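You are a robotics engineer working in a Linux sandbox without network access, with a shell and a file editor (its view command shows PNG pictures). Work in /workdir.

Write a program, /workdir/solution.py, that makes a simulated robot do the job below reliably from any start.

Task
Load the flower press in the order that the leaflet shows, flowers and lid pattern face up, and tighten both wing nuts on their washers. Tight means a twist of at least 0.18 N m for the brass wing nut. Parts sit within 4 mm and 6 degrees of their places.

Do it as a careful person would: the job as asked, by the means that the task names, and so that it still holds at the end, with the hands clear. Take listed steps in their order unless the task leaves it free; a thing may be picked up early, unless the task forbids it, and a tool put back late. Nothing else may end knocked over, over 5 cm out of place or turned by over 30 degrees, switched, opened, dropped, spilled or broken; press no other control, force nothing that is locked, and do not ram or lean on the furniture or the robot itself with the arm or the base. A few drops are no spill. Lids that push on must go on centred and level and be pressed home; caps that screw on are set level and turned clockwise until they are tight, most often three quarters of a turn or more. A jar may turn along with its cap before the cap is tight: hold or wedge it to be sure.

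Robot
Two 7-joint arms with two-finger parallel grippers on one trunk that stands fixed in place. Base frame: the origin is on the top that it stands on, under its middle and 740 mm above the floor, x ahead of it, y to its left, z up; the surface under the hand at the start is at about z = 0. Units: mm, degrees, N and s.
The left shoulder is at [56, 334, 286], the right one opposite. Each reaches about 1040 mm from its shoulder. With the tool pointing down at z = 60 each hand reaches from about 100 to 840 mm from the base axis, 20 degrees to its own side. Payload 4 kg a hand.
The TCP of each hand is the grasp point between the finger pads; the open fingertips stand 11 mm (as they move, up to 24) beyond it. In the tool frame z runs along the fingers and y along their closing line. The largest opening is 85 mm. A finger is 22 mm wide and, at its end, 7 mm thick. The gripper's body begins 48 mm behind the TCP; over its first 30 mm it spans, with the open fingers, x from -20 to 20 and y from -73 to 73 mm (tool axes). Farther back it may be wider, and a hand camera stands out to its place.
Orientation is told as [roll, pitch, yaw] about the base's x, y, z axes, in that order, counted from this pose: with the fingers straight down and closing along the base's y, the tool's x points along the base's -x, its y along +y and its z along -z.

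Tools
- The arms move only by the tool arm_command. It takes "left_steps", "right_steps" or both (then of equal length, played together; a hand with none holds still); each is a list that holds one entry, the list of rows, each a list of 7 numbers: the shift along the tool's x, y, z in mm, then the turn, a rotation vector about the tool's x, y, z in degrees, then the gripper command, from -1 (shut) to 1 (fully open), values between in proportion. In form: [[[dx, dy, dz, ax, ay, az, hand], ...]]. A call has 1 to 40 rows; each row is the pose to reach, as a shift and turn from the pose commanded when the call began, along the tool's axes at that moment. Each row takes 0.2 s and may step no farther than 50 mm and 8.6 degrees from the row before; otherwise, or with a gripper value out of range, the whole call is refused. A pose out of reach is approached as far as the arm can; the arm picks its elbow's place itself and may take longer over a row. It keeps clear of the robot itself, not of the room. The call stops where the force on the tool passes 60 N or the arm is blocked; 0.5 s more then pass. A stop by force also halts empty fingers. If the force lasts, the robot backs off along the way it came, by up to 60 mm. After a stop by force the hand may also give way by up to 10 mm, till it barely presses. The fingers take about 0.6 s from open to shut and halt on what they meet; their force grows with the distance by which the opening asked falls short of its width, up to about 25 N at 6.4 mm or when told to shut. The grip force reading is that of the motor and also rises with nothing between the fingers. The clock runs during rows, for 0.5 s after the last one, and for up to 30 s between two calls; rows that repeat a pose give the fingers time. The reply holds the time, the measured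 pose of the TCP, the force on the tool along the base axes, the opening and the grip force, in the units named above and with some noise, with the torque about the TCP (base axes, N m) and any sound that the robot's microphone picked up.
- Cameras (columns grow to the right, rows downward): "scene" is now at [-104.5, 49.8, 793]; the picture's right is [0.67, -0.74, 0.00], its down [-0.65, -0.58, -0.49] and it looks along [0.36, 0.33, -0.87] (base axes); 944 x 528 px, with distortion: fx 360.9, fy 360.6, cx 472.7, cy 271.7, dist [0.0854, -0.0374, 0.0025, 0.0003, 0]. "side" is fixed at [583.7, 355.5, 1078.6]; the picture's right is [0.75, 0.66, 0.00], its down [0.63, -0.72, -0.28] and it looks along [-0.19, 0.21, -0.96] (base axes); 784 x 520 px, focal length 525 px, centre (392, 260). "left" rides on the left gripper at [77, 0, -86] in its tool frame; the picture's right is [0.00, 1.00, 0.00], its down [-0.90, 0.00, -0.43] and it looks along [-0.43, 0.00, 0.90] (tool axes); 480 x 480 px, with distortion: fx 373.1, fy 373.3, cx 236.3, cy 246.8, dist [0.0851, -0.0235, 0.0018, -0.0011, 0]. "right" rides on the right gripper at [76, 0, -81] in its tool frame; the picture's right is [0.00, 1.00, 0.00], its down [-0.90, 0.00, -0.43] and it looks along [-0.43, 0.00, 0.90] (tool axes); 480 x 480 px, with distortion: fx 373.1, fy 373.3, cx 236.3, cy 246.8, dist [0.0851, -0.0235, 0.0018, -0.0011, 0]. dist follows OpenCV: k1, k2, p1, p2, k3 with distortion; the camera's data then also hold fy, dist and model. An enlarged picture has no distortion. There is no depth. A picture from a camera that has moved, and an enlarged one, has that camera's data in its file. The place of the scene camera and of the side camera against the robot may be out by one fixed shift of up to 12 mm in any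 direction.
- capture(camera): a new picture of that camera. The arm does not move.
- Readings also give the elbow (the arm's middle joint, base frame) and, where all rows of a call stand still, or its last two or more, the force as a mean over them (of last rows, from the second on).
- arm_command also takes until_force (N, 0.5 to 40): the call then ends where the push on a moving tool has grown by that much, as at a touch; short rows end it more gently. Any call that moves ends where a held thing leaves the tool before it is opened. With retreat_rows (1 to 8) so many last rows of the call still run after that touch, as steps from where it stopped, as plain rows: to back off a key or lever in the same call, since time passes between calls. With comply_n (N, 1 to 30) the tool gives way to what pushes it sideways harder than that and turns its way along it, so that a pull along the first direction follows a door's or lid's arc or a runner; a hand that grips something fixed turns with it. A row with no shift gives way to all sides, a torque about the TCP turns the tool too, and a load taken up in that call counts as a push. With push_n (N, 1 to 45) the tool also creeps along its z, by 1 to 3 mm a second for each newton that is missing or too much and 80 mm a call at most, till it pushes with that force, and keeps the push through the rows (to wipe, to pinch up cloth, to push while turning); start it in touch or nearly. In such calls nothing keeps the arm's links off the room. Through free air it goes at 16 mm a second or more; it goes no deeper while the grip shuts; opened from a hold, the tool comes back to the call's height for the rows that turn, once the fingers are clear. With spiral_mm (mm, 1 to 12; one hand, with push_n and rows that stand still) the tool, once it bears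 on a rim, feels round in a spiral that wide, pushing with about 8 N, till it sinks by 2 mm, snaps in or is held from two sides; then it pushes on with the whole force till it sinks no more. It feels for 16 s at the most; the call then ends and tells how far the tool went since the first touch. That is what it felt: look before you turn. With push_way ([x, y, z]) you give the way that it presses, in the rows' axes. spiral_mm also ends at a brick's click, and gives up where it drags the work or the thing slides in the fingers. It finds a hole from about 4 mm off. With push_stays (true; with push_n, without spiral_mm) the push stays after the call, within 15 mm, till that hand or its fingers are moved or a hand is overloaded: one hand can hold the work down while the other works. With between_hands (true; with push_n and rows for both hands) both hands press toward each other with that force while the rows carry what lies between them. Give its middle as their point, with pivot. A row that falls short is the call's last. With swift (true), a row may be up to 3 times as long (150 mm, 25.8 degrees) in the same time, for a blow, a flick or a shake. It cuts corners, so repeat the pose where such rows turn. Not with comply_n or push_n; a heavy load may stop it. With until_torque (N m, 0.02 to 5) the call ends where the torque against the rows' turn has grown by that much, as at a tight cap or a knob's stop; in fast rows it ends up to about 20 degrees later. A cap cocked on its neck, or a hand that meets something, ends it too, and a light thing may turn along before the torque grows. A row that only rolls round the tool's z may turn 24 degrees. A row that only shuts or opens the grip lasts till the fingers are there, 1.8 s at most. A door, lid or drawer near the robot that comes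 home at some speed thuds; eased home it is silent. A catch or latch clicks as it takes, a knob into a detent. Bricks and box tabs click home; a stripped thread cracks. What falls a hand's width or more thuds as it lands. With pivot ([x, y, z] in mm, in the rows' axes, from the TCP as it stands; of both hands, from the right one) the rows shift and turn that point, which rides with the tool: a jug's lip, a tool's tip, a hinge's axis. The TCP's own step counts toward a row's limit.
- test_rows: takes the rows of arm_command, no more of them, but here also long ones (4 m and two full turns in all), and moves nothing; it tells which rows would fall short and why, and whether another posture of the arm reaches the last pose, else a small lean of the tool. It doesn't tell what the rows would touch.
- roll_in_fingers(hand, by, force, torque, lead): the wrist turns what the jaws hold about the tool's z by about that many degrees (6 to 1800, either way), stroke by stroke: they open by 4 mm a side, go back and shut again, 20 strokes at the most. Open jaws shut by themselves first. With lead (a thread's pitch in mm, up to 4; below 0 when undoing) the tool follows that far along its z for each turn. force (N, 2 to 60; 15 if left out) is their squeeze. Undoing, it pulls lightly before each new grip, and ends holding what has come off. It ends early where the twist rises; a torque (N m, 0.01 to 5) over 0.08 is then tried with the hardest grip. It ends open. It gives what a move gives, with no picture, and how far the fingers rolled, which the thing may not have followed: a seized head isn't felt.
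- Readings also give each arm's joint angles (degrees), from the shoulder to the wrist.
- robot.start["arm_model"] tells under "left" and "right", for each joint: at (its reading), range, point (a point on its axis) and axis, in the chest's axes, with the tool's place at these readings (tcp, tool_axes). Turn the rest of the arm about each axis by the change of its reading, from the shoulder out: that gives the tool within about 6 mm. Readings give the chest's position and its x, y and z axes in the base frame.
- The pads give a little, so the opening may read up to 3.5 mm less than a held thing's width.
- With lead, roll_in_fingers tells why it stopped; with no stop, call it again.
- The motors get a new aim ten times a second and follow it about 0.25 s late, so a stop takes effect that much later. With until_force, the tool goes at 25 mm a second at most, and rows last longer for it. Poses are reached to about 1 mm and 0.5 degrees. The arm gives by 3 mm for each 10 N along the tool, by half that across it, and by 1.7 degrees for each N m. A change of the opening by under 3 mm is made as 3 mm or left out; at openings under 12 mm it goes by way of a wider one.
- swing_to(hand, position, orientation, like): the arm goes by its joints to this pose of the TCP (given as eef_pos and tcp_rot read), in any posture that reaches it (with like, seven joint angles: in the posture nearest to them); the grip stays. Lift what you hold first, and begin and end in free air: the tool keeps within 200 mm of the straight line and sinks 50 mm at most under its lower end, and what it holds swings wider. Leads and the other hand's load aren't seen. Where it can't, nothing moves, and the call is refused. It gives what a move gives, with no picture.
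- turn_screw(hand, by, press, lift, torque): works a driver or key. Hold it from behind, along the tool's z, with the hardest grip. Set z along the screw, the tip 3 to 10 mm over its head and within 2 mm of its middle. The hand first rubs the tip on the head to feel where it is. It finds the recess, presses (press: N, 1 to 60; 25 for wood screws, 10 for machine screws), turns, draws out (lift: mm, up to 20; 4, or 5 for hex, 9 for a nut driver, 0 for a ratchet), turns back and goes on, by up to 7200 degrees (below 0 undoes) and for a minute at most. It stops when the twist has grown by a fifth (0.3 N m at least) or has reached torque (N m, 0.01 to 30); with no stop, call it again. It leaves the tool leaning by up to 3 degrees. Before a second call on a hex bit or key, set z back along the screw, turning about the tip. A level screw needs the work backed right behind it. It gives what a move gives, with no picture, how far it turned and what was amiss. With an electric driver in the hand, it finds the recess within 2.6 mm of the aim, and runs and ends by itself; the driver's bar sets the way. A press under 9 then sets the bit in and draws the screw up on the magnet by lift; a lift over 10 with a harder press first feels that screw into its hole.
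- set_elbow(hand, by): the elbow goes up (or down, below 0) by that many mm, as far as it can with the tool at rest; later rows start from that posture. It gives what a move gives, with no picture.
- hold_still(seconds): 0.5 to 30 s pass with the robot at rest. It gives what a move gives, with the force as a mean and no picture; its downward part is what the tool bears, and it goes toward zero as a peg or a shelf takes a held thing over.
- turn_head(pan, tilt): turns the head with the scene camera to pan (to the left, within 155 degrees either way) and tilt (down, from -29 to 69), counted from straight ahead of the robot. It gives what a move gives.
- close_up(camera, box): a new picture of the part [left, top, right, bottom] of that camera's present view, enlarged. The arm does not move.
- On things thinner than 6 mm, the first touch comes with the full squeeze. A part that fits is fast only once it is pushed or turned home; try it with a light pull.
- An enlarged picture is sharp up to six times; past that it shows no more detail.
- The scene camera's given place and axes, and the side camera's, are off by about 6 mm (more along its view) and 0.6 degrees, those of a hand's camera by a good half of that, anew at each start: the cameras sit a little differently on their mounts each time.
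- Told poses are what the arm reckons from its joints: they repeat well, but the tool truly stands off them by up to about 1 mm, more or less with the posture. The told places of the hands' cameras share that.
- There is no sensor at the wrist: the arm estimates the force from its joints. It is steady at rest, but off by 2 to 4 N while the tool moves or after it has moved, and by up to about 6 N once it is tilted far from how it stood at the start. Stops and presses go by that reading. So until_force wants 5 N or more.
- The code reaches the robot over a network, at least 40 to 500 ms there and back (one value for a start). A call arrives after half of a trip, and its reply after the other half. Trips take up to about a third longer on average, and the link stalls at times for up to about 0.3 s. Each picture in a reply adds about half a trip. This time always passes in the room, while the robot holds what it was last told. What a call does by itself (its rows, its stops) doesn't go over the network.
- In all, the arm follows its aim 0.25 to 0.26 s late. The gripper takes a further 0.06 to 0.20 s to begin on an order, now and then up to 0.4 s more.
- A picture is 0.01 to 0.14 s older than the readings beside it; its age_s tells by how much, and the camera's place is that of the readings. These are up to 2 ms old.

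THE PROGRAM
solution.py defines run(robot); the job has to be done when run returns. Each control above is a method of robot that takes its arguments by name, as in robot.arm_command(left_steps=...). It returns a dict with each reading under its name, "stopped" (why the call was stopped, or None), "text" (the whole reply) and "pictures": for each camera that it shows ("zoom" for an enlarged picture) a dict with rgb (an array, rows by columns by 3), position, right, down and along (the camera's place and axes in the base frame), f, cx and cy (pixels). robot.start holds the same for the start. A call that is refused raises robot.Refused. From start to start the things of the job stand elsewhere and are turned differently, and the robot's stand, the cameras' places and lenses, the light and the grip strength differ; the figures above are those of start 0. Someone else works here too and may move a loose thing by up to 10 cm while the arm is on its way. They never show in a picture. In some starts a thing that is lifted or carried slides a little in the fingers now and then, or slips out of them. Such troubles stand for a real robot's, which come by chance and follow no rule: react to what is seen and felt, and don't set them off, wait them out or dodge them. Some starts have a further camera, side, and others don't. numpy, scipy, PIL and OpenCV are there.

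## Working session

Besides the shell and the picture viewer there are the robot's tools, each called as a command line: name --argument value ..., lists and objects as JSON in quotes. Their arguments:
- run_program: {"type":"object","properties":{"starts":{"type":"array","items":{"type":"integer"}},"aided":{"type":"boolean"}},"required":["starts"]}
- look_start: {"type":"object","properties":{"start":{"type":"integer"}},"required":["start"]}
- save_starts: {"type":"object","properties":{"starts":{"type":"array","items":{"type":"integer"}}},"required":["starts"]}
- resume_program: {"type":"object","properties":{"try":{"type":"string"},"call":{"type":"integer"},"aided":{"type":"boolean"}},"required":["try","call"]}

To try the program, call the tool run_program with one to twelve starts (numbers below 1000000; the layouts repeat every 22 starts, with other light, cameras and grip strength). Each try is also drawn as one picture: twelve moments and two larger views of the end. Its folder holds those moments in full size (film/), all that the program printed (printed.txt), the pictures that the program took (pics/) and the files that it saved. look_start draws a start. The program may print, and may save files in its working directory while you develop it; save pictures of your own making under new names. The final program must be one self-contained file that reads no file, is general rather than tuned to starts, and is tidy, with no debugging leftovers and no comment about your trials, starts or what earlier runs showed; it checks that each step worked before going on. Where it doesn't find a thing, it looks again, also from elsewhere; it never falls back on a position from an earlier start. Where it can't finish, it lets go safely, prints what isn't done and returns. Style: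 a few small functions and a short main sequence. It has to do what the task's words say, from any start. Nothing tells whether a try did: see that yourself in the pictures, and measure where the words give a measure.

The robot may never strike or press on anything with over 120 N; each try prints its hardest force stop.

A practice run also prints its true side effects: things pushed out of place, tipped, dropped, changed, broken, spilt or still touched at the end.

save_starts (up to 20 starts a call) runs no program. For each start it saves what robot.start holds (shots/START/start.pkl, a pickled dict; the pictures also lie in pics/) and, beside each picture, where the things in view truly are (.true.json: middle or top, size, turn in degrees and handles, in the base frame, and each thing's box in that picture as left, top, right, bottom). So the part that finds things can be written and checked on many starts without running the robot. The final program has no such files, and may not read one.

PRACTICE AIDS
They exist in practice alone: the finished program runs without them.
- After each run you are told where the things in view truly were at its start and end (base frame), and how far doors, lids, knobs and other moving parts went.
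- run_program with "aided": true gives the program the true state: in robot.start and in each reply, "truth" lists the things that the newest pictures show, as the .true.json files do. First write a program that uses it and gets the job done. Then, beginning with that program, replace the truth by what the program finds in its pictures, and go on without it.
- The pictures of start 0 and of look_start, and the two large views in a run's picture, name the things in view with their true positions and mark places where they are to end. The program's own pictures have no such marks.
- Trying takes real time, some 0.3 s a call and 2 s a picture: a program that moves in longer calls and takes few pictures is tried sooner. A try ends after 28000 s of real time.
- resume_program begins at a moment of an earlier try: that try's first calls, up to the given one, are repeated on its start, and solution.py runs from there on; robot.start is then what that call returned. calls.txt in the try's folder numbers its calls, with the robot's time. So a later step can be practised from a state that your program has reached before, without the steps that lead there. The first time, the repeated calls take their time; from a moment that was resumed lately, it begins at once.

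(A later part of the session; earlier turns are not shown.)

run_program --starts '[0,9]'

```text
start 0: the program ran to its end; ended at 515 s after 476 calls; force stops 0; side effects: none; picture: runs/026_start0/film.png
truly, at the start (base frame, mm): flower press base middle [422.0, 599.0, 33.0], turned 111.0 degrees; corrugated card layer middle [643.0, 649.0, 14.0], turned -176.0 degrees; blue daisy blotter middle [179.0, 503.0, 14.0], turned 175.0 degrees; corrugated card layer middle [185.0, 586.0, 14.0], turned 175.0 degrees; cream fern blotter middle [648.0, 566.0, 14.0], turned -176.0 degrees; corrugated card layer middle [653.0, 483.0, 14.0], turned -176.0 degrees; pink viola blotter middle [192.0, 669.0, 14.0], turned 175.0 degrees; corrugated card layer middle [172.0, 421.0, 14.0], turned 175.0 degrees; wooden press lid middle [658.0, 400.0, 17.0], turned -176.0 degrees; steel washer middle [457.0, 402.0, 16.0], turned 170.0 degrees; steel washer middle [408.0, 411.0, 16.0], turned 170.0 degrees; brass wing nut middle [350.0, 379.0, 6.0], turned -67.0 degrees; brass wing nut middle [342.0, 650.0, 6.0], turned 93.0 degrees; flower press leaflet middle [451.0, 209.0, 133.0], turned 173.0 degrees; ribbed drying rack middle [182.0, 545.0, 6.0], turned 175.0 degrees; white tray middle [580.0, -35.0, 12.0], turned 0.0 degrees
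truly, at the end (base frame, mm): flower press base middle [422.0, 599.0, 33.0], turned 111.0 degrees; corrugated card layer middle [422.0, 600.0, 25.0], turned -69.0 degrees; blue daisy blotter middle [422.0, 600.0, 21.0], turned -70.0 degrees; corrugated card layer middle [422.0, 599.0, 40.0], turned -69.0 degrees; cream fern blotter middle [422.0, 600.0, 29.0], turned -69.0 degrees; corrugated card layer middle [422.0, 600.0, 18.0], turned -69.0 degrees; pink viola blotter middle [422.0, 600.0, 36.0], turned -69.0 degrees; corrugated card layer middle [423.0, 600.0, 33.0], turned -69.0 degrees; wooden press lid middle [422.0, 600.0, 47.0], turned -69.0 degrees; steel washer middle [448.0, 531.0, 53.0], turned 110.0 degrees; steel washer middle [416.0, 410.0, 14.0], turned 168.0 degrees; brass wing nut middle [350.0, 379.0, 6.0], turned -67.0 degrees; brass wing nut middle [342.0, 650.0, 6.0], turned 93.0 degrees; hardware block middle [433.0, 407.0, 8.0], turned 170.0 degrees; flower press leaflet middle [451.0, 209.0, 133.0], turned 173.0 degrees; ribbed drying rack middle [182.0, 545.0, 6.0], turned 175.0 degrees
truly, parts that move: pink mailer left inner wall turns from 90 (shut) to 0 (open) degrees: 0 at the start, 0 to 0 on the way, 0 at the end; pink mailer left wall top turns from 90 (shut) to 0 (open) degrees: 0 at the start, 0 to 0 on the way, 0 at the end
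Trying again: the fingers closed on nothing.
Trying again: the arm met something on its way.
Trying again: the fingers closed on nothing.
Trying again: not all that is needed can be seen.
Trying again: not all that is needed can be seen.
Not done: fit the second washer; set on the first wing nut; tighten the first wing nut; set on the second wing nut; tighten the second wing nut

start 9: the program ran to its end; ended at 1179 s after 778 calls; force stops 0; side effects: none; picture: runs/026_start9/film.png
truly, at the start (base frame, mm): flower press base middle [585.0, -569.0, 33.0], turned 52.0 degrees; corrugated card layer middle [709.0, -804.0, 14.0], turned 92.0 degrees; blue daisy blotter middle [536.0, -344.0, 14.0], turned 89.0 degrees; corrugated card layer middle [619.0, -345.0, 14.0], turned 89.0 degrees; cream fern blotter middle [626.0, -807.0, 14.0], turned 92.0 degrees; corrugated card layer middle [543.0, -810.0, 14.0], turned 92.0 degrees; pink viola blotter middle [702.0, -346.0, 14.0], turned 89.0 degrees; corrugated card layer middle [453.0, -342.0, 14.0], turned 89.0 degrees; wooden press lid middle [460.0, -813.0, 17.0], turned 92.0 degrees; steel washer middle [452.0, -597.0, 16.0], turned 95.0 degrees; steel washer middle [447.0, -547.0, 16.0], turned 95.0 degrees; brass wing nut middle [456.0, -644.0, 17.0], turned 95.0 degrees; brass wing nut middle [762.0, -382.0, 6.0], turned 18.0 degrees; pink mailer left lid wing middle [452.0, -26.0, 2.0], turned to 0.0 degrees (shut 90.0, open 0.0); pink mailer left back ear middle [536.0, -33.0, 2.0], turned to 0.0 degrees (shut 90.0, open 0.0); pink mailer lid middle [452.0, 80.0, 2.0], turned to -0.0 degrees (shut 90.0, open 0.0)
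truly, at the end (base frame, mm): flower press base middle [577.0, -561.0, 33.0], turned 31.0 degrees; corrugated card layer middle [576.0, -561.0, 41.0], turned -150.0 degrees; blue daisy blotter middle [577.0, -561.0, 22.0], turned 30.0 degrees; corrugated card layer middle [577.0, -561.0, 18.0], turned 31.0 degrees; cream fern blotter middle [577.0, -560.0, 29.0], turned 31.0 degrees; corrugated card layer middle [577.0, -561.0, 33.0], turned 30.0 degrees; pink viola blotter middle [576.0, -561.0, 37.0], turned 30.0 degrees; corrugated card layer middle [578.0, -562.0, 25.0], turned -150.0 degrees; wooden press lid middle [576.0, -560.0, 48.0], turned -150.0 degrees; steel washer middle [514.0, -598.0, 54.0], turned 29.0 degrees; steel washer middle [640.0, -524.0, 54.0], turned 39.0 degrees; brass wing nut middle [515.0, -598.0, 64.0], turned -61.0 degrees; brass wing nut middle [640.0, -524.0, 64.0], turned -84.0 degrees; hardware block middle [450.0, -572.0, 8.0], turned 95.0 degrees; pink mailer left lid wing middle [452.0, -26.0, 2.0], turned to 0.0 degrees (shut 90.0, open 0.0); pink mailer left back ear middle [536.0, -33.0, 2.0], turned to 0.0 degrees (shut 90.0, open 0.0)
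truly, parts that move: pink mailer left lid wing turns from 90 (shut) to 0 (open) degrees: 0 at the start, 0 to 0 on the way, 0 at the end; pink mailer left back ear turns from 90 (shut) to 0 (open) degrees: 0 at the start, 0 to 0 on the way, 0 at the end; pink mailer lid turns from 90 (shut) to 0 (open) degrees: -0 at the start, -0 to -0 on the way, -0 at the end; pink mailer left inner wall turns from 90 (shut) to 0 (open) degrees: 0 at the start, 0 to 0 on the way, 0 at the end
A wing nut is tight at 0.43 N m.
Trying again: the nut is out of reach as it lies.
Trying again: the press turns along before the nut is tight.
A wing nut is tight at 0.50 N m.
The press is loaded and both wing nuts are tight.
```

```bash
cd /workdir; ls runs | tail -8; wc -l src/*.py dev/dbg.py
```

```text
020_start0
021_start0
022_start0
023_start0
024_start0
025_start0
026_start0
026_start9
  307 src/a_core.py
  105 src/b_fit.py
  112 src/c_boards.py
  177 src/d_bench.py
  106 src/e_layers.py
  114 src/f_small.py
   50 src/g_washers.py
  247 src/h_nuts.py
   41 src/z_main.py
   36 dev/dbg.py
 1295 total
```

```bash
cd /workdir; cat src/a_core.py src/b_fit.py
```

```text
"""Load the flower press as its leaflet shows and tighten both wing nuts (mm, degrees, N)."""
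import contextlib

import cv2
import numpy as np
from numpy.linalg import norm
from scipy import ndimage, optimize
from scipy.spatial.transform import Rotation

UP = np.array([0.0, 0.0, 1.0])
DOWNWARD = np.diag([-1.0, 1.0, -1.0])
UPPER_ARM, FOREARM, WRIST = 421.0, 314.0, 310.0


class Trouble(Exception):
    """A step did not come out as it should."""


def expect(condition, complaint):
    if not condition:
        raise Trouble(complaint)


# Geometry

def turn(vector):
    return Rotation.from_rotvec(vector, degrees=True).as_matrix()


def turn_of(matrix):
    return Rotation.from_matrix(matrix).as_rotvec(degrees=True)


def spin(yaw):
    return turn(UP * yaw)


def wrap(angle, period=360.0):
    return (angle + period / 2) % period - period / 2


def bearing(vector):
    return np.degrees(np.arctan2(vector[1], vector[0]))


def attitude(yaw, lean=0.0, roll=0.0):
    """Tool axes; a positive lean swings the hand's camera over the top."""
    return Rotation.from_euler('xyz', [roll, lean, yaw], degrees=True).as_matrix() @ DOWNWARD


def angles_of(axes):
    return Rotation.from_matrix(axes @ DOWNWARD).as_euler('xyz', degrees=True)[::-1]


def block(xs, ys, zs):
    return np.array([[x, y, z] for x in xs for y in ys for z in zs], float)


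def ring(radius, centre=(0, 0, 0), count=24):
    angle = np.linspace(0, 2 * np.pi, count, endpoint=False)
    return np.stack([np.cos(angle), np.sin(angle), 0 * angle], -1) * radius + centre


class Pose:
    """A place with axes; for a fitted thing also the share of its edges that show and that the picture bears out."""

    def __init__(self, place, axes=np.eye(3), support=0.0, seen=0.0):
        self.place, self.axes, self.support, self.seen = np.array(place, float), axes, support, seen

    def __add__(self, shift):
        return Pose(self.place + shift, self.axes)

    def __matmul__(self, other):
        return Pose(self.at(other.place), self.axes @ other.axes)

    def inverse(self):
        return Pose(-self.place @ self.axes, self.axes.T)

    def at(self, points):
        return self.place + np.asarray(points, float) @ self.axes.T

    def turned(self, vector):
        return Pose(self.place, self.axes @ turn(vector))

    def lifted_to(self, height):
        return Pose([*self.place[:2], height], self.axes)

    def gap_to(self, other):
        return norm((self.place - other.place)[:2])

    @property
    def yaw(self):
        return bearing(self.axes[:, 0])

    @property
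    def tilt(self):
        return np.degrees(np.arccos(np.clip(self.axes[2, 2], -1, 1)))


def finger_length(gap):
    """How far the fingertips stand beyond the TCP at this opening."""
    return np.sqrt(57.15 ** 2 - (gap / 2 - 5.2) ** 2) - 32.5


def gripper_solids(gap, spare=0.0):
    """The fingers and their links as convex bodies in the tool frame."""
    tip, inner = finger_length(gap), gap / 2
    finger = np.vstack([block([-11 - spare, 11 + spare], [inner - spare, inner + 7 + spare], [tip + spare]),
                        block([-11 - spare, 11 + spare], [inner - spare, inner + 13 + spare], [tip - 38])])
    links = np.vstack([block([-19, 19], [inner + 4, inner + 33], [tip - 42]), block([-19, 19], [inner + 4, 62], [-55])])
    return [finger, finger * [1, -1, 1], links, links * [1, -1, 1]]


# The robot

def camera_pose(picture):
    axes = np.array([picture[k] for k in ('right', 'down', 'along')]).T
    return Pose(picture['position'], Rotation.from_matrix(axes).as_matrix())


class View:
    """A hand camera's picture with its place in the base frame."""

    def __init__(self, picture, hand):
        self.rgb, self.gap = picture['rgb'], hand.gap
        self.tool = Pose(hand.now.place, camera_pose(picture).axes @ hand.camera.axes.T)
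        self.told = self.tool @ hand.camera
        self.focal = np.array([picture['f'], picture.get('fy', picture['f'])])
        self.centre = np.array([picture['cx'], picture['cy']])
        self.dist = np.array(picture.get('dist', np.zeros(5)), float)
        self.correct(hand.mount)
        self.prepare()

    def prepare(self):
        self.colour = self.rgb.astype(np.float32)
        self.clear = np.pad(np.full(np.subtract(self.rgb.shape[:2], 4), 255, np.uint8), 2)
        for solid in gripper_solids(self.gap, 1.2):
            self.hide(self.tool.at(solid))

    def correct(self, mount):
        """Apply the camera's shift and turn on its mount, given in tool axes."""
        self.eye = self.told.place + self.tool.axes @ mount[:3]
        self.axes = turn(self.tool.axes @ mount[3:]) @ self.told.axes

    def project(self, points):
        local = (points - self.eye) @ self.axes
        flat = np.clip(local[..., :2] / np.maximum(local[..., 2:], 1e-3), -1.2, 1.2)
        x, y, (k1, k2, p1, p2, k3) = flat[..., 0], flat[..., 1], self.dist
        r = x * x + y * y
        bend = np.stack([2 * p1 * x * y + p2 * (r + 2 * x * x), p1 * (r + 2 * y * y) + 2 * p2 * x * y], -1)
        return (flat * (1 + r * (k1 + r * (k2 + r * k3)))[..., None] + bend) * self.focal + self.centre

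    def pixels(self, places, image=None):
        flat = places.reshape(-1, 2).astype(np.float32)
        padded = np.pad(flat, ((0, 1024 - len(flat) % 1024), (0, 0))).reshape(-1, 1024, 2)
        values = cv2.remap(self.colour if image is None else image, padded, None, cv2.INTER_LINEAR)
        values = values.reshape(padded.size // 2, -1)
        return values[:len(flat)].reshape(*places.shape[:-1], values.shape[1])

    def sees(self, places):
        return self.pixels(places, self.clear)[..., 0] > 250

    def hide(self, corners):
        """Leave out the part of the picture that this convex body covers."""
        cv2.fillConvexPoly(self.clear, cv2.convexHull(self.project(corners).astype(np.int32)), 0)

    def plan(self, pose, half, grain=1.0):
        """A patch of a pose's x-y plane as seen from above: its x and y, its colours and which of them show."""
        x, y = np.meshgrid(*(np.arange(-h, h + grain / 2, grain) for h in half))
        places = self.project(pose.at(np.stack([x, y, 0 * x], -1)))
        return x, y, self.pixels(places), self.sees(places)


class Hand:
    """One arm with its gripper and camera."""

    def __init__(self, robot, side):
        self.robot, self.side, self.sign = robot, side, 1 if side == 'left' else -1
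        self.shoulder = np.array(robot.start['arm_model'][side]['point'][1]) + robot.start['chest position']
        self.mount = np.zeros(6)
        self.note(robot.start)
        self.aim, self.aim_gap = self.now, min(self.gap, 85.0)
        self.camera = self.now.inverse() @ camera_pose(robot.start['pictures'][side])

    def note(self, reply):
        self.reply = reply
        self.now = Pose(reply[f'{self.side}_eef_pos'], attitude(*reply[f'{self.side}_tcp_rot'][::-1]))
        self.gap = reply[f'{self.side}_finger_gap']
        self.force = np.array(reply[f'{self.side}_wrist_force'])
        self.torque = np.array(reply[f'{self.side}_ft_torque'])
        self.joints = np.array(reply[f'{self.side}_joint angles'])

    def play(self, poses, **options):
        """Run through these poses, one a row; tell whether the arm was stopped on the way."""
        for first in range(0, len(poses), 40):
            part = poses[first:first + 40]
            steps = [self.aim.inverse() @ pose for pose in part]
            rows = [np.r_[step.place, turn_of(step.axes), self.aim_gap / 42.5 - 1].tolist() for step in steps]
            self.note(self.robot.arm_command(**{f'{self.side}_steps': [rows]}, **options))
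            self.aim = self.now if self.reply['stopped'] or 'out of reach' in self.reply['text'] else part[-1]
            if self.reply['stopped']:
                return True
        return False

    @staticmethod
    def path(start, goal, step=45.0, swing=None):
        """Rows along a straight line, turning by the given yaw or else the short way round."""
        begin, shift = angles_of(start.axes), goal.place - start.place
        change = wrap(angles_of(goal.axes) - begin)
        change[0] = change[0] if swing is None else swing
        count = int(max(norm(shift) / step, norm(change) / 8.0)) + 1
        return [Pose(start.place + shift * k, attitude(*(begin + change * k))) for k in np.arange(1, count + 1) / count]

    def move(self, goal, step=45.0, rest=1, **options):
        return self.play(self.path(self.aim, goal, step) + [goal] * rest, **options)

    def feel(self, goal, force=8.0):
        """Go gently to a pose; tell whether something was touched before it."""
        return self.move(goal, step=4.0, until_force=force)

    def trimmed(self, goal):
        """The aim that makes up for what the joints fell short by in the last move."""
        expect(norm(self.aim.place - self.now.place) < 4, 'the arm does not get there')
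        return self.aim @ self.now.inverse() @ goal

    def sink(self, goal):
        """Come straight down to a pose exactly."""
        self.move(goal + UP * 9, step=10.0)
        for height in (4, 0):
            self.move(self.trimmed(goal + UP * height), rest=2)

    def grip(self, gap):
        self.aim_gap = float(np.clip(gap, 0, 85))
        self.play([self.aim])

    def limbs(self, pose):
        """The wrist, and the highest place that the elbow can take, with the tool at this pose."""
        wrist = pose.at([0, 0, -WRIST])
        line = wrist - self.shoulder
        span = norm(line)
        along = np.clip((UPPER_ARM ** 2 + span ** 2 - FOREARM ** 2) / (2 * span), -UPPER_ARM, UPPER_ARM)
        above = UP - line * line[2] / span ** 2
        return wrist, self.shoulder + line / span * along + above / norm(above) * np.sqrt(UPPER_ARM ** 2 - along ** 2)

    def wrist_angles(self, pose):
        """The wrist's bend, and its twist from the middle of its range."""
        wrist, elbow = self.limbs(pose)
        x, y, z = (wrist - elbow) @ pose.axes
        return np.degrees(np.arctan2(np.hypot(x, y), z)), np.degrees(np.arctan2(y, x))

    def ease(self, pose):
        """How far the arm stays from its limits at this pose, roughly in degrees."""
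        span, (bend, twist) = norm(self.limbs(pose)[0] - self.shoulder), self.wrist_angles(pose)
        return min((span - 245) / 2, (730 - span) / 2, 117 - bend, bend - 8, 175 - abs(twist))

    def easiest(self, poses, enough=20.0):
        """The first of these poses that the arm takes with ease, or else the least strained one."""
        return max(poses, key=lambda pose: min(self.ease(pose), enough))

    def travel(self, goal, height=113.0):
        """Rise, cross over the way round that the wrist allows, and come down at the pose."""
        start, over = (pose.lifted_to(max(pose.place[2], height)) for pose in (self.aim, goal))
        rows = self.path(self.aim, start) if start.place[2] > self.aim.place[2] else []
        sweep = wrap(bearing(self.limbs(over)[0] - self.shoulder) - bearing(self.limbs(start)[0] - self.shoulder))
        twist = -self.sign * self.joints[6]
        wanted = self.wrist_angles(over)[1] - twist + sweep
        swing = wanted + wrap(angles_of(over.axes)[0] - angles_of(start.axes)[0] - wanted)
        early, late = Pose(start.place, over.axes), Pose(over.place, start.axes)
        ways = [self.path(start, over, swing=swing), self.path(start, late) + self.path(late, over, swing=swing),
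                self.path(start, early, swing=swing) + self.path(early, over)]
        rows += max(ways, key=lambda way: min(5.0, *(self.ease(pose) + 0.01 for pose in way)))
        expect(not self.play(rows + [over] * 2), 'the arm met something on its way')
        sag = self.limbs(over)[1][2] - self.reply[f'{self.side}_elbow'][2]
        if sag > 25:
            self.note(self.robot.set_elbow(hand=self.side, by=float(sag)))
        miss = self.now.place - self.aim.place
        self.aim = self.now if norm(miss) > 2 else self.aim + 0.3 * miss
        if norm(self.aim.place - goal.place) > 1.5:
            expect(not self.move(goal, rest=2), 'the arm met something on its way')

    def unfold(self, goal):
        """Go to a high pose in the plain posture: shoulder forward, elbow up, wrist bent down."""
        if self.joints[1] < 0 or self.joints[5] < 0:
            self.move(self.aim.lifted_to(goal.place[2]))
            like = [-self.sign * bearing(goal.place - self.shoulder), 25, 0, 65, 0, 90, -self.sign * self.wrist_angles(goal)[1]]
            try:
                self.note(self.robot.swing_to(hand=self.side, position=goal.place.tolist(), like=np.array(like).tolist(),
                                              orientation=angles_of(goal.axes)[::-1].tolist()))
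                self.aim = self.now
            except self.robot.Refused:
                pass
        self.travel(goal, goal.place[2])

    def stance(self, point, axes, distance, pixel=(240, 170)):
        """The pose with these axes from which the point shows at this pixel from this far."""
        ray = self.camera.axes @ np.append((np.array(pixel) - 240) / 373, 1)
        return Pose(point - axes @ (self.camera.place + self.mount[:3] + distance * ray / norm(ray)), axes)

    def look(self):
        return View(self.robot.capture(camera=self.side)['pictures'][self.side], self)

    def enlarge(self, view, point, half):
        """A closer picture of what lies within this distance of a point of the present view."""
        size = np.clip(half * view.focal[0] / norm(point - view.eye), 40, 200)
        middle = np.clip(view.project(point), size, len(view.rgb) - size)
        box = np.round([*(middle - size), *(middle + size)]).astype(int).tolist()
        return View(self.robot.close_up(camera=self.side, box=box)['pictures']['zoom'], self)


# Fitting shapes to pictures

class Shape:
    """What draws a thing's edges in a picture: closed lines, and the outlines of convex solids."""

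    def __init__(self, lines=(), solids=(), pitch=1.0):
        self.lines, self.solids, self.pitch = list(lines), list(solids), pitch

    def edges(self, view, pose):
        """Points on the edges in the thing's own frame, and the edges' normals in the picture."""
        drawn = [view.project(pose.at(solid)).astype(np.float32) for solid in self.solids]
        orders = [cv2.convexHull(flat, returnPoints=False)[:, 0] for flat in drawn]
        points, normals = [], []
        lines = [line for line in self.lines if not orders or line[0, 2] < pose.inverse().at(view.eye)[2]]
        for k, loop in enumerate([solid[order] for solid, order in zip(self.solids, orders)] + lines):
            loop = np.vstack([loop, loop[:1]])
            way = np.append(0, np.cumsum(norm(np.diff(loop, axis=0), axis=1)))
            marks = np.arange(self.pitch / 2, way[-1] - 0.05, self.pitch)
            here, ahead = (np.stack([np.interp(marks + d, way, c) for c in loop.T], -1) for d in (0, 0.05))
            flat = view.project(pose.at(here))
            along = view.project(pose.at(ahead)) - flat
            keep = norm(along, axis=1) > 0.3 * np.percentile(norm(along, axis=1), 90) + 1e-9
            for j, order in enumerate(orders):
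                if j != k < len(orders):
                    keep &= np.array([cv2.pointPolygonTest(drawn[j][order], tuple(p), False) < 0 for p in flat], bool)
            points.append(here[keep])
            normals.append(along[keep, ::-1] * [1, -1] / norm(along[keep], axis=1)[:, None])
        return np.vstack(points), np.vstack(normals)


def nearest_edges(view, flat, normals, reach):
    """How far along each normal the best colour edge lies (pixels), how strong it is, and whether it shows."""
    steps = np.arange(-np.ceil(reach) - 3, np.ceil(reach) + 3.1, 0.5)
    lines = flat[:, None] + normals[:, None] * steps[:, None]
    beside = normals[:, None, ::-1] * [1, -1]
    colours = sum(view.pixels(lines + beside * k) for k in (-1, 0, 1)) / 3
    slope = norm(ndimage.gaussian_filter1d(colours, 1.6, axis=1, order=1), axis=2) * 2
    peaks = (slope >= np.roll(slope, 1, 1)) & (slope >= np.roll(slope, -1, 1)) & (np.abs(steps) <= reach)
    best = np.clip(np.argmax(peaks * np.sqrt(slope) * (1 - 0.5 * (steps / (reach + 1)) ** 2), axis=1), 1, len(steps) - 2)
    low, top, high = (slope[np.arange(len(flat)), best + k] for k in (-1, 0, 1))
    shift = steps[best] + 0.25 * np.clip((high - low) / np.maximum(2 * top - low - high, 1e-6), -1, 1)
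    return shift, top * peaks.any(1), view.sees(lines[:, [3, len(steps) // 2, -4]]).all(1)


def refine(views, shape, pose, freedom, reach=4.0, tolerance=0.35):
    """Fit a pose to the pictures' edges; freedom is the spread of its three shifts and three turns in its own axes."""
    freedom = np.array(freedom, float)
    free = np.flatnonzero(freedom)

    def moved(values):
        change = np.zeros(6)
        change[free] = values * freedom[free]
        return pose @ Pose(change[:3], turn(change[3:]))

    def misfit(values):
        now = moved(values)
        return np.concatenate([((view.project(now.at(points)) - goal) * normals).sum(1)
                               for view, points, goal, normals in matches] + [values])

    values = np.zeros(len(free))
    for span in (reach, reach, reach / 2, reach / 4, 0, 0):
        now, matches, hits, total = moved(values), [], [], 1
        for view in views:
            scale = view.focal[0] / norm(now.place - view.eye)
            points, normals = shape.edges(view, now)
            flat = view.project(now.at(points))
            shift, strength, shows = nearest_edges(view, flat, normals, max(span * scale, 2 * tolerance * scale, 2.0))
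            good, unit = shows & (strength > 2.5), max(max(tolerance, span / 3) * scale, 0.7)
            matches.append((view, points[good], (flat + normals * shift[:, None])[good], normals[good] / unit))
            hits.append((good & (np.abs(shift) < unit))[shows])
            total += len(points)
        values = optimize.least_squares(misfit, values, loss='cauchy', f_scale=0.6, max_nfev=8).x
    hits, result = np.concatenate(hits), moved(values)
    result.support, result.seen = hits.sum() / max(len(hits), 8), len(hits) / total
    return result


def seek(view, shape, poses, radius, grain):
    """Where the picture's edges match the shape in one of these poses, shifted level by up to a radius; the best first."""
    centre = poses[0].place
    size = int(max(norm(part, axis=1).max() for part in shape.lines + shape.solids) * 1.3 / grain) + 2
    x, y, colours, shows = view.plan(Pose(centre), [(round(radius / grain) + size) * grain] * 2, grain)
    smooth = cv2.GaussianBlur(np.sqrt(colours), (0, 0), 0.8)
    slopes = (cv2.Sobel(smooth, cv2.CV_32F, 1, 0) + 1j * cv2.Sobel(smooth, cv2.CV_32F, 0, 1)) / 8
    field = (slopes ** 2).sum(2) / ((np.abs(slopes) ** 2).sum(2) + 0.012) * ndimage.binary_erosion(shows, iterations=2)
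    stretch = view.project(centre + np.eye(3)[:2]) - view.project(centre)
    scores = []
    for pose in poses:
        points, normals = shape.edges(view, pose)
        cells = (view.project(pose.at(points)) - view.project(centre)) @ np.linalg.inv(stretch) / grain
        kernel = np.zeros((2 * size + 1, 2 * size + 1), complex)
        np.add.at(kernel, tuple(np.clip(cells.round().astype(int) + size, 0, 2 * size).T[::-1]),
                  np.exp(2j * np.angle(normals @ stretch.T @ [1, 1j])) / len(points))
        scores.append(cv2.filter2D(field.real, -1, kernel.real) + cv2.filter2D(field.imag, -1, kernel.imag))
    best, which = np.max(scores, 0) * (np.hypot(x, y) <= radius), np.argmax(scores, 0)
    peaks = sorted(map(tuple, np.argwhere((best == ndimage.maximum_filter(best, size // 2 + 1)) & (best > 0.15))), key=lambda at: -best[at])
    return [Pose(poses[which[at]].place + [x[at], y[at], 0], poses[which[at]].axes, best[at]) for at in peaks[:12]]


def locate(view, shape, poses, radius, grain, freedom, count=2):
    """Search round these poses and fit the best matches; the support is zero where there is none."""
    fits = [refine([view], shape, pose, freedom, 5 * grain, grain) for pose in seek(view, shape, poses, radius, grain)[:count]]
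    return max(fits + [Pose(poses[0].place, poses[0].axes)], key=lambda pose: pose.support * min(pose.seen + 0.4, 1))
```

```bash
cd /workdir; cat src/c_boards.py src/d_bench.py
```

```text
# The base and the layers

def rounded(length, width, radius=4.0):
    """The outline of a board's top face."""
    arc = ring(radius, count=12)
    signs = [(1, 1), (-1, 1), (-1, -1), (1, -1)]
    return np.vstack([arc[np.arange(3 * k, 3 * k + 4) % 12] + [x * (length / 2 - radius), y * (width / 2 - radius), 0]
                      for k, (x, y) in enumerate(signs)])


LENGTH, WIDTH, HOLE, RACK, BASE, BOLT_TOP = 176.0, 54.0, 73.0, 12.0, 16.0, 65.0
THICKNESS = {'card': 4.4, 'daisy': 3.0, 'fern': 3.0, 'viola': 3.0, 'lid': 10.0}
LEAFLET_ORDER = ['card', 'daisy', 'card', 'fern', 'card', 'viola', 'card', 'lid']
ENDS = [('first', -1), ('second', 1)]
BOARD = Shape([rounded(LENGTH, WIDTH)], pitch=2.0)
LAYER = Shape([rounded(LENGTH, WIDTH), ring(4, (HOLE, 0, 0)), ring(4, (-HOLE, 0, 0))], pitch=1.0)


def bolt(height):
    """What stands out of a bolt, down to this far under its flat tip."""
    return Shape([ring(2)], [np.vstack([ring(3, UP * -height), ring(3, UP * -1), ring(2)])], pitch=0.3)


BOLT_END = bolt(3)


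def find_rectangles(view, height, length=LENGTH, width=WIDTH, grain=2.0):
    """Level rectangles of this size in the picture, the best first."""
    ray = view.axes @ [0, -0.1, 1]
    centre = view.eye + ray * (height - view.eye[2]) / ray[2]
    half = min(0.95 * norm(centre - view.eye), 440)
    _, _, colours, shows = view.plan(Pose(centre), (half, half), grain / 2)
    size = (len(shows) // 2, len(shows) // 2)
    colours = cv2.resize(np.sqrt(colours), size, interpolation=cv2.INTER_AREA)
    shows = cv2.erode(cv2.resize(shows.astype(np.float32), size), np.ones((3, 3)))
    slopes = [cv2.Sobel(colours, cv2.CV_32F, *order) / 8 for order in ((1, 0), (0, 1))]
    long, short = round(length / grain / 2), round(width / grain / 2)
    best, best_yaw = np.zeros(size, np.float32), np.zeros(size, np.float32)
    for yaw in np.arange(0, 180, 2.5):
        cos, sin = np.float32(np.cos(np.radians(yaw))), np.float32(np.sin(np.radians(yaw)))
        along, across = (norm(slopes[0] * a + slopes[1] * b, axis=2) for a, b in ((cos, sin), (-sin, cos)))
        twist = cv2.getRotationMatrix2D((size[0] / 2, size[0] / 2), yaw, 1)
        sides = []
        for edge, window, offset, axis in ((across - 2 * along, (2 * long - 4, 1), short, 0),
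                                           (along - 2 * across, (1, 2 * short - 4), long, 1)):
            edge = cv2.warpAffine(np.clip(edge / 0.25, 0, 1) * shows, twist, size)
            edge = cv2.blur(edge, window, borderType=cv2.BORDER_CONSTANT)
            sides += [np.roll(edge, offset, axis), np.roll(edge, -offset, axis)]
        score = np.sqrt(sides[0] * sides[1] + 1e-6) * (0.2 + 0.4 * (sides[2] + sides[3]))
        score = cv2.warpAffine(score, twist, size, flags=cv2.WARP_INVERSE_MAP | cv2.INTER_LINEAR)
        best_yaw[score > best] = yaw
        best = np.maximum(best, score)
    peaks = np.argwhere((best == ndimage.maximum_filter(best, int(40 / grain))) & (best > 0.3))
    peaks = sorted(peaks, key=lambda peak: -best[tuple(peak)])[:14]
    return [Pose(centre + [(col + 0.25) * grain - half, (row + 0.25) * grain - half, 0], spin(best_yaw[row, col]))
            for row, col in peaks]


def kind_of(view, pose):
    """Which layer lies at this pose, told by its colour and its picture."""
    x, y, colours, shows = view.plan(pose, (86, 24))
    logs = np.log(colours + 8)
    border, middle = shows & ((np.abs(y) > 21) | (np.abs(x) > 80)), shows & (np.abs(x) < 50) & (np.abs(y) < 12)
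    if middle.sum() < 1500 or border.sum() < 300:
        return None
    ground = np.median(logs[border], axis=0)
    red, green, blue = (logs[middle] - ground).T
    if np.percentile(blue - green, 80) > 0.25:
        return 'viola'
    if ground[2] - ground[0] > -0.33 and np.percentile(green - (red + blue) / 2, 80) > 0.12:
        return 'fern'
    if ground[2] - ground[0] > -0.33:
        return 'daisy' if np.percentile(red - blue, 80) > 0.06 else None
    return 'lid' if np.median([darkness(view, pose, along, 6, 13.5) for along in (-27, 0, 27)]) > 0.2 else 'card'


def darkness(view, pose, along, inner, outer):
    """How much darker a board is on a small circle than on a larger one round it."""
    rings = [np.log(view.pixels(view.project(pose.at(ring(radius, (along, 0, 0))))) + 8) for radius in (outer, inner)]
    return np.median(rings[0].mean(1)) - np.median(rings[1].mean(1))


def has_holes(view, pose):
    return min(darkness(view, pose, along, 1.5, 8) for along in (-HOLE, HOLE)) > 0.4


def boards_in(view, height):
    """The boards that lie at about this height in a picture."""
    rough = [refine([view], BOARD, pose, (6, 6, 6, 0, 0, 4), 5, 1.2) for pose in find_rectangles(view, height)]
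    fitted = [refine([view], BOARD, pose, (2, 2, 3, 2, 2, 1), 3, 0.8) for pose in rough if pose.support > 0.6]
    return [pose for pose in fitted if pose.support > 0.86 and pose.seen > 0.8 and pose.tilt < 20]


def bolt_tip(hand, view, guess, radius=6.0):
    """The flat tip of a bolt near this pose, found in an enlarged picture."""
    close = hand.enlarge(view, guess.place, radius + 10)
    tip = locate(close, BOLT_END, [guess], radius, 0.15, (0.5, 0.5, 0, 0, 0, 0))
    if tip.support < 0.7:
        save(close, 'tipbad', guess=(guess.place, guess.axes))
    return tip


def bolts_in(hand, view, guess):
    """The press as its two bolts show it, their known spacing giving the height; None if they are not there."""
    tips = [bolt_tip(hand, view, guess @ Pose([x, 0, BOLT_TOP])) for x in (-HOLE, HOLE)]
    line = tips[1].place - tips[0].place
    middle = view.eye + (tips[0].place + line / 2 - view.eye) * 2 * HOLE / norm(line)
    press = Pose(middle - UP * BOLT_TOP, spin(bearing(line)))
    log('bolts', ps(press), [round(tip.support, 2) for tip in tips], round(norm(line), 2))
    return press if min(tip.support for tip in tips) > 0.6 and abs(norm(line) - 2 * HOLE) < 5 else None


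# Keeping track of the work

class Bench:
    """What is known of the work, and the looks that keep it up to date."""

    def __init__(self, hand):
        self.hand, self.press, self.top, self.bolts_bare = hand, None, BASE, True
        self.layers, self.stacks, self.misses = [], [], []
        self.open_side, self.tight = np.zeros(3), set()
        self.held, self.load, self.way_back = None, None, None

    def bolt(self, end, height=BOLT_TOP):
        return self.press @ Pose([end * HOLE, 0, height])

    def clearance(self, points):
        """How far the nearest of these points stays beside the press."""
        return norm(np.maximum(np.abs(self.press.inverse().at(points))[..., :2] - [LENGTH / 2, WIDTH / 2], 0), axis=-1).min()

    def merit(self, pose):
        """How well a pose suits the arm and keeps wrist and camera off the leaflet, which stands behind the washers."""
        overhang = -np.array([[0, 0, -WRIST], self.hand.camera.place]) @ pose.axes.T @ self.open_side
        return min(self.hand.ease(pose), 12) - max(overhang.max() - 20, 0) / 12

    def look(self):
        view = self.hand.look()
        if self.held:
            view.hide((view.tool @ self.held).at(self.load))
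        return view

    def look_at(self, point, distance):
        """Look down at a point with as little turning of the hand as the arm's reach allows."""
        hand, yaw = self.hand, angles_of(self.hand.aim.axes)[0]
        turns = sorted(((k, lean) for k in range(-180, 180, 20) for lean in (10, 0, 22, -12, 35)),
                       key=lambda turn: abs(turn[0]) + 5 * abs(turn[1] - 8))
        goal = hand.easiest(hand.stance(point, attitude(yaw + k, lean), distance) for k, lean in turns)
        hand.unfold(goal) if distance > 400 else hand.travel(goal)
        return self.look()

    def take_in(self, view):
        """Note the loose layers that a picture shows, and the boards that may be the press."""
        for pose in boards_in(view, BASE) + (boards_in(view, self.top) if self.top > BASE + 10 else []):
            self.layers = [(kind, known) for kind, known in self.layers if known.gap_to(pose) > 25]
            shaft = bolt(BOLT_TOP - self.top)
            shafts = np.mean([refine([view], shaft, pose @ Pose([x, 0, BOLT_TOP - self.top]), (1, 1, 0, 0, 0, 0), 1.5, 0.7).support
                              for x in (-HOLE, HOLE)])
            holed = has_holes(view, pose)
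            log('  board', kind_of(view, pose), ps(pose), round(shafts, 2), holed)
            if holed and not (self.press and self.press.gap_to(pose) < 4):
                self.layers.append((kind_of(view, pose), pose))
            if abs(pose.place[2] - self.top) < 15 and (shafts > (0.65 if holed else 0.4) or not self.bolts_bare):
                self.stacks.append(Pose([*pose.place[:2], 0], spin(pose.yaw), shafts))

    def survey(self, found, near=None):
        """Look over the arm's side of the table, first round a likely place, until the thing is found."""
        hand = self.hand
        spots = [hand.shoulder * [1, 1, 0] + spin(hand.sign * angle) @ [radius, 0, 15]
                 for angle, radius in ((25, 520), (55, 300), (-5, 520), (45, 680), (80, 450), (15, 720), (20, 280))]
        for spot, distance in ([] if near is None else [(near, 380)]) + [(spot, 480) for spot in spots]:
            result = found(self.look_at(spot, distance))
            if result:
                return result
        raise Trouble('not all that is needed can be seen')

    def press_in(self, view, guess):
        """The press near this pose, by its bolts while they are bare and then by its lid; None if it is not there."""
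        board = refine([view], BOARD, guess + UP * self.top, (8, 8, 6 * self.bolts_bare, 0, 0, 3), 10, 0.8)
        log('top', ps(board))
        if board.support < 0.6:
            return None
        if self.bolts_bare:
            return bolts_in(self.hand, view, board.lifted_to(guess.place[2]))
        return board + UP * -self.top if board.support > 0.8 else None

    def measure_press(self, guess):
        """Look at the press past both sides of the fingers; tell the picture if it is there."""
        hand, back = self.hand, Pose([-30, 0, -80])
        yaw = 90 * np.sign(wrap(angles_of(hand.aim.axes)[0] - guess.yaw) + 1e-6)
        hand.travel(hand.easiest(guess @ Pose(UP * BOLT_TOP, attitude(yaw + flip)) @ back for flip in (0, 180)))
        view = self.look()
        press = self.press_in(view, guess)
        if not press:
            return None
        turned_round = self.press and abs(wrap(press.yaw - self.press.yaw)) > 90
        self.press = press.turned(UP * 180) if turned_round else press
        self.layers = [(kind, known) for kind, known in self.layers if known.gap_to(press) > 4]
        return view

    def find_press(self):
        """Measure the press where it was, or search for it; tell the last picture of it."""
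        def found(view):
            self.stacks = []
            self.take_in(view)
            guesses = sorted(self.stacks, key=lambda pose: -pose.support)
            return next(filter(None, map(self.measure_press, guesses)), None)

        return self.press and self.measure_press(self.press) or self.survey(found, self.press and self.press.place)

    def calibrate(self):
        """Find how the camera sits on its mount by looking at the bolts from several sides."""
        self.find_press()
        hand, views, goals = self.hand, [], []
        stances = [self.press @ Pose(UP * BOLT_TOP, attitude(yaw, lean)) @ Pose([0, 0, -back]) for yaw, lean, back in
                   ((0, 0, 50), (0, -15, 130), (90, 20, 110), (180, 0, 50), (180, 15, 130), (270, -10, 110))]
        ends = block([-HOLE, HOLE], [0], [BOLT_TOP])
        for stance in sorted((pose for pose in stances if hand.ease(pose) > 0), key=lambda pose: hand.wrist_angles(pose)[1]):
            hand.travel(stance)
            view = hand.look()
            press = self.press_in(view, self.press.lifted_to(0))
            if press:
                views.append(view)
                goals.append(view.project(press.at(ends)))
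        expect(len(views) > 3, 'the press is not where it was')

        def misfit(values):
            points = Pose([*values[6:8], 0], spin(values[8])).at(ends)
            for view in views:
                view.correct(values[:6])
            errors = [(view.project(points) - goal).ravel() * 2 for view, goal in zip(views, goals)]
            return np.concatenate(errors + [values[:6] / [3, 3, 3, 0.5, 0.5, 0.5]])

        fit = optimize.least_squares(misfit, [*hand.mount, *self.press.place[:2], self.press.yaw], loss='soft_l1')
        log('mount', fit.x, 'misfit', np.abs(fit.fun).mean(), np.abs(fit.fun).max(), len(views))
        expect(np.abs(fit.fun).max() < 6, 'the press has moved between the looks')
        hand.mount, self.press = fit.x[:6], Pose([*fit.x[6:8], 0], spin(fit.x[8]))

    def pinch(self, thing, corners, grip, width, slack):
        """Close the open fingers on a thing and lift it a little; they may bear on something this far above the grip."""
        hand = self.hand
        tips = grip.at(block([-11, 11], [-width / 2, width / 2], [finger_length(width)]))
        grip = grip + UP * max(0.5 - tips[:, 2].min(), 0)
        hand.move(grip @ Pose([0, 0, -22]))
        if hand.feel(hand.trimmed(grip)):
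            say(hand, 'touched')
            self.misses.append(grip)
            expect(hand.now.place[2] - grip.place[2] < slack, 'the fingers met something beside the part')
            hand.move(hand.aim + UP * 0.6)
        hand.grip(0)
        say(hand, 'gripped')
        self.held, self.load, self.way_back = hand.now.inverse() @ thing, corners, hand.aim + UP
        hand.move(hand.aim + UP * 14, step=7)
        expect(self.holds(), 'the fingers closed on nothing')

    def holds(self):
        return self.held is not None and self.hand.gap > 2

    def measure_held(self, view, shape, freedom, grain):
        """Find how the held thing sits in the fingers, allowing for a slide or a swing about their closing line."""
        expect(self.holds(), 'the part has slipped out of the fingers')
        pads, best = Pose([0, 0, finger_length(self.hand.gap) - 4]), Pose(UP)
        for slide, pitch in ((slide, pitch) for slide in (0, 1, -1) for pitch in (0, 7, -7, 15, -15, 25, -25)):
            guess = view.tool @ pads @ Pose([slide * 20 * grain, 0, 0], turn([0, pitch, 0])) @ pads.inverse() @ self.held
            pose = refine([view], shape, guess, freedom, 16 * grain, 1.5 * grain)
            pose = refine([view], shape, pose, np.array(freedom) / 2, 4 * grain, grain)
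            best = max(best, pose, key=lambda fit: fit.support * (fit.seen > 0.2))
            if best.support > 0.85:
                break
        log('held', ps(self.held.inverse() @ view.tool.inverse() @ best)[:-11], round(best.support, 2), round(best.seen, 2), self.hand.gap, slide, pitch)
        if best.support <= 0.85:
            save(view, 'heldbad', guess=_pl(view.tool @ self.held))
        expect(best.support > 0.7, 'the part sits badly in the fingers')
        self.held = view.tool.inverse() @ best

    def release(self, gap):
        self.hand.grip(gap)
        self.held = None

    def recover(self):
        """Put back what the fingers hold, and rise clear of the work."""
        hand = self.hand
        hand.aim = hand.now if norm(hand.aim.place - hand.now.place) > 3 and hand.reply['stopped'] else hand.aim
        if self.holds():
            hand.travel(self.way_back + UP * 30)
            hand.feel(self.way_back)
        self.release(hand.gap + 16 if hand.aim_gap < 1 else hand.aim_gap)
        hand.move(hand.aim.lifted_to(max(hand.aim.place[2], 140)))
```

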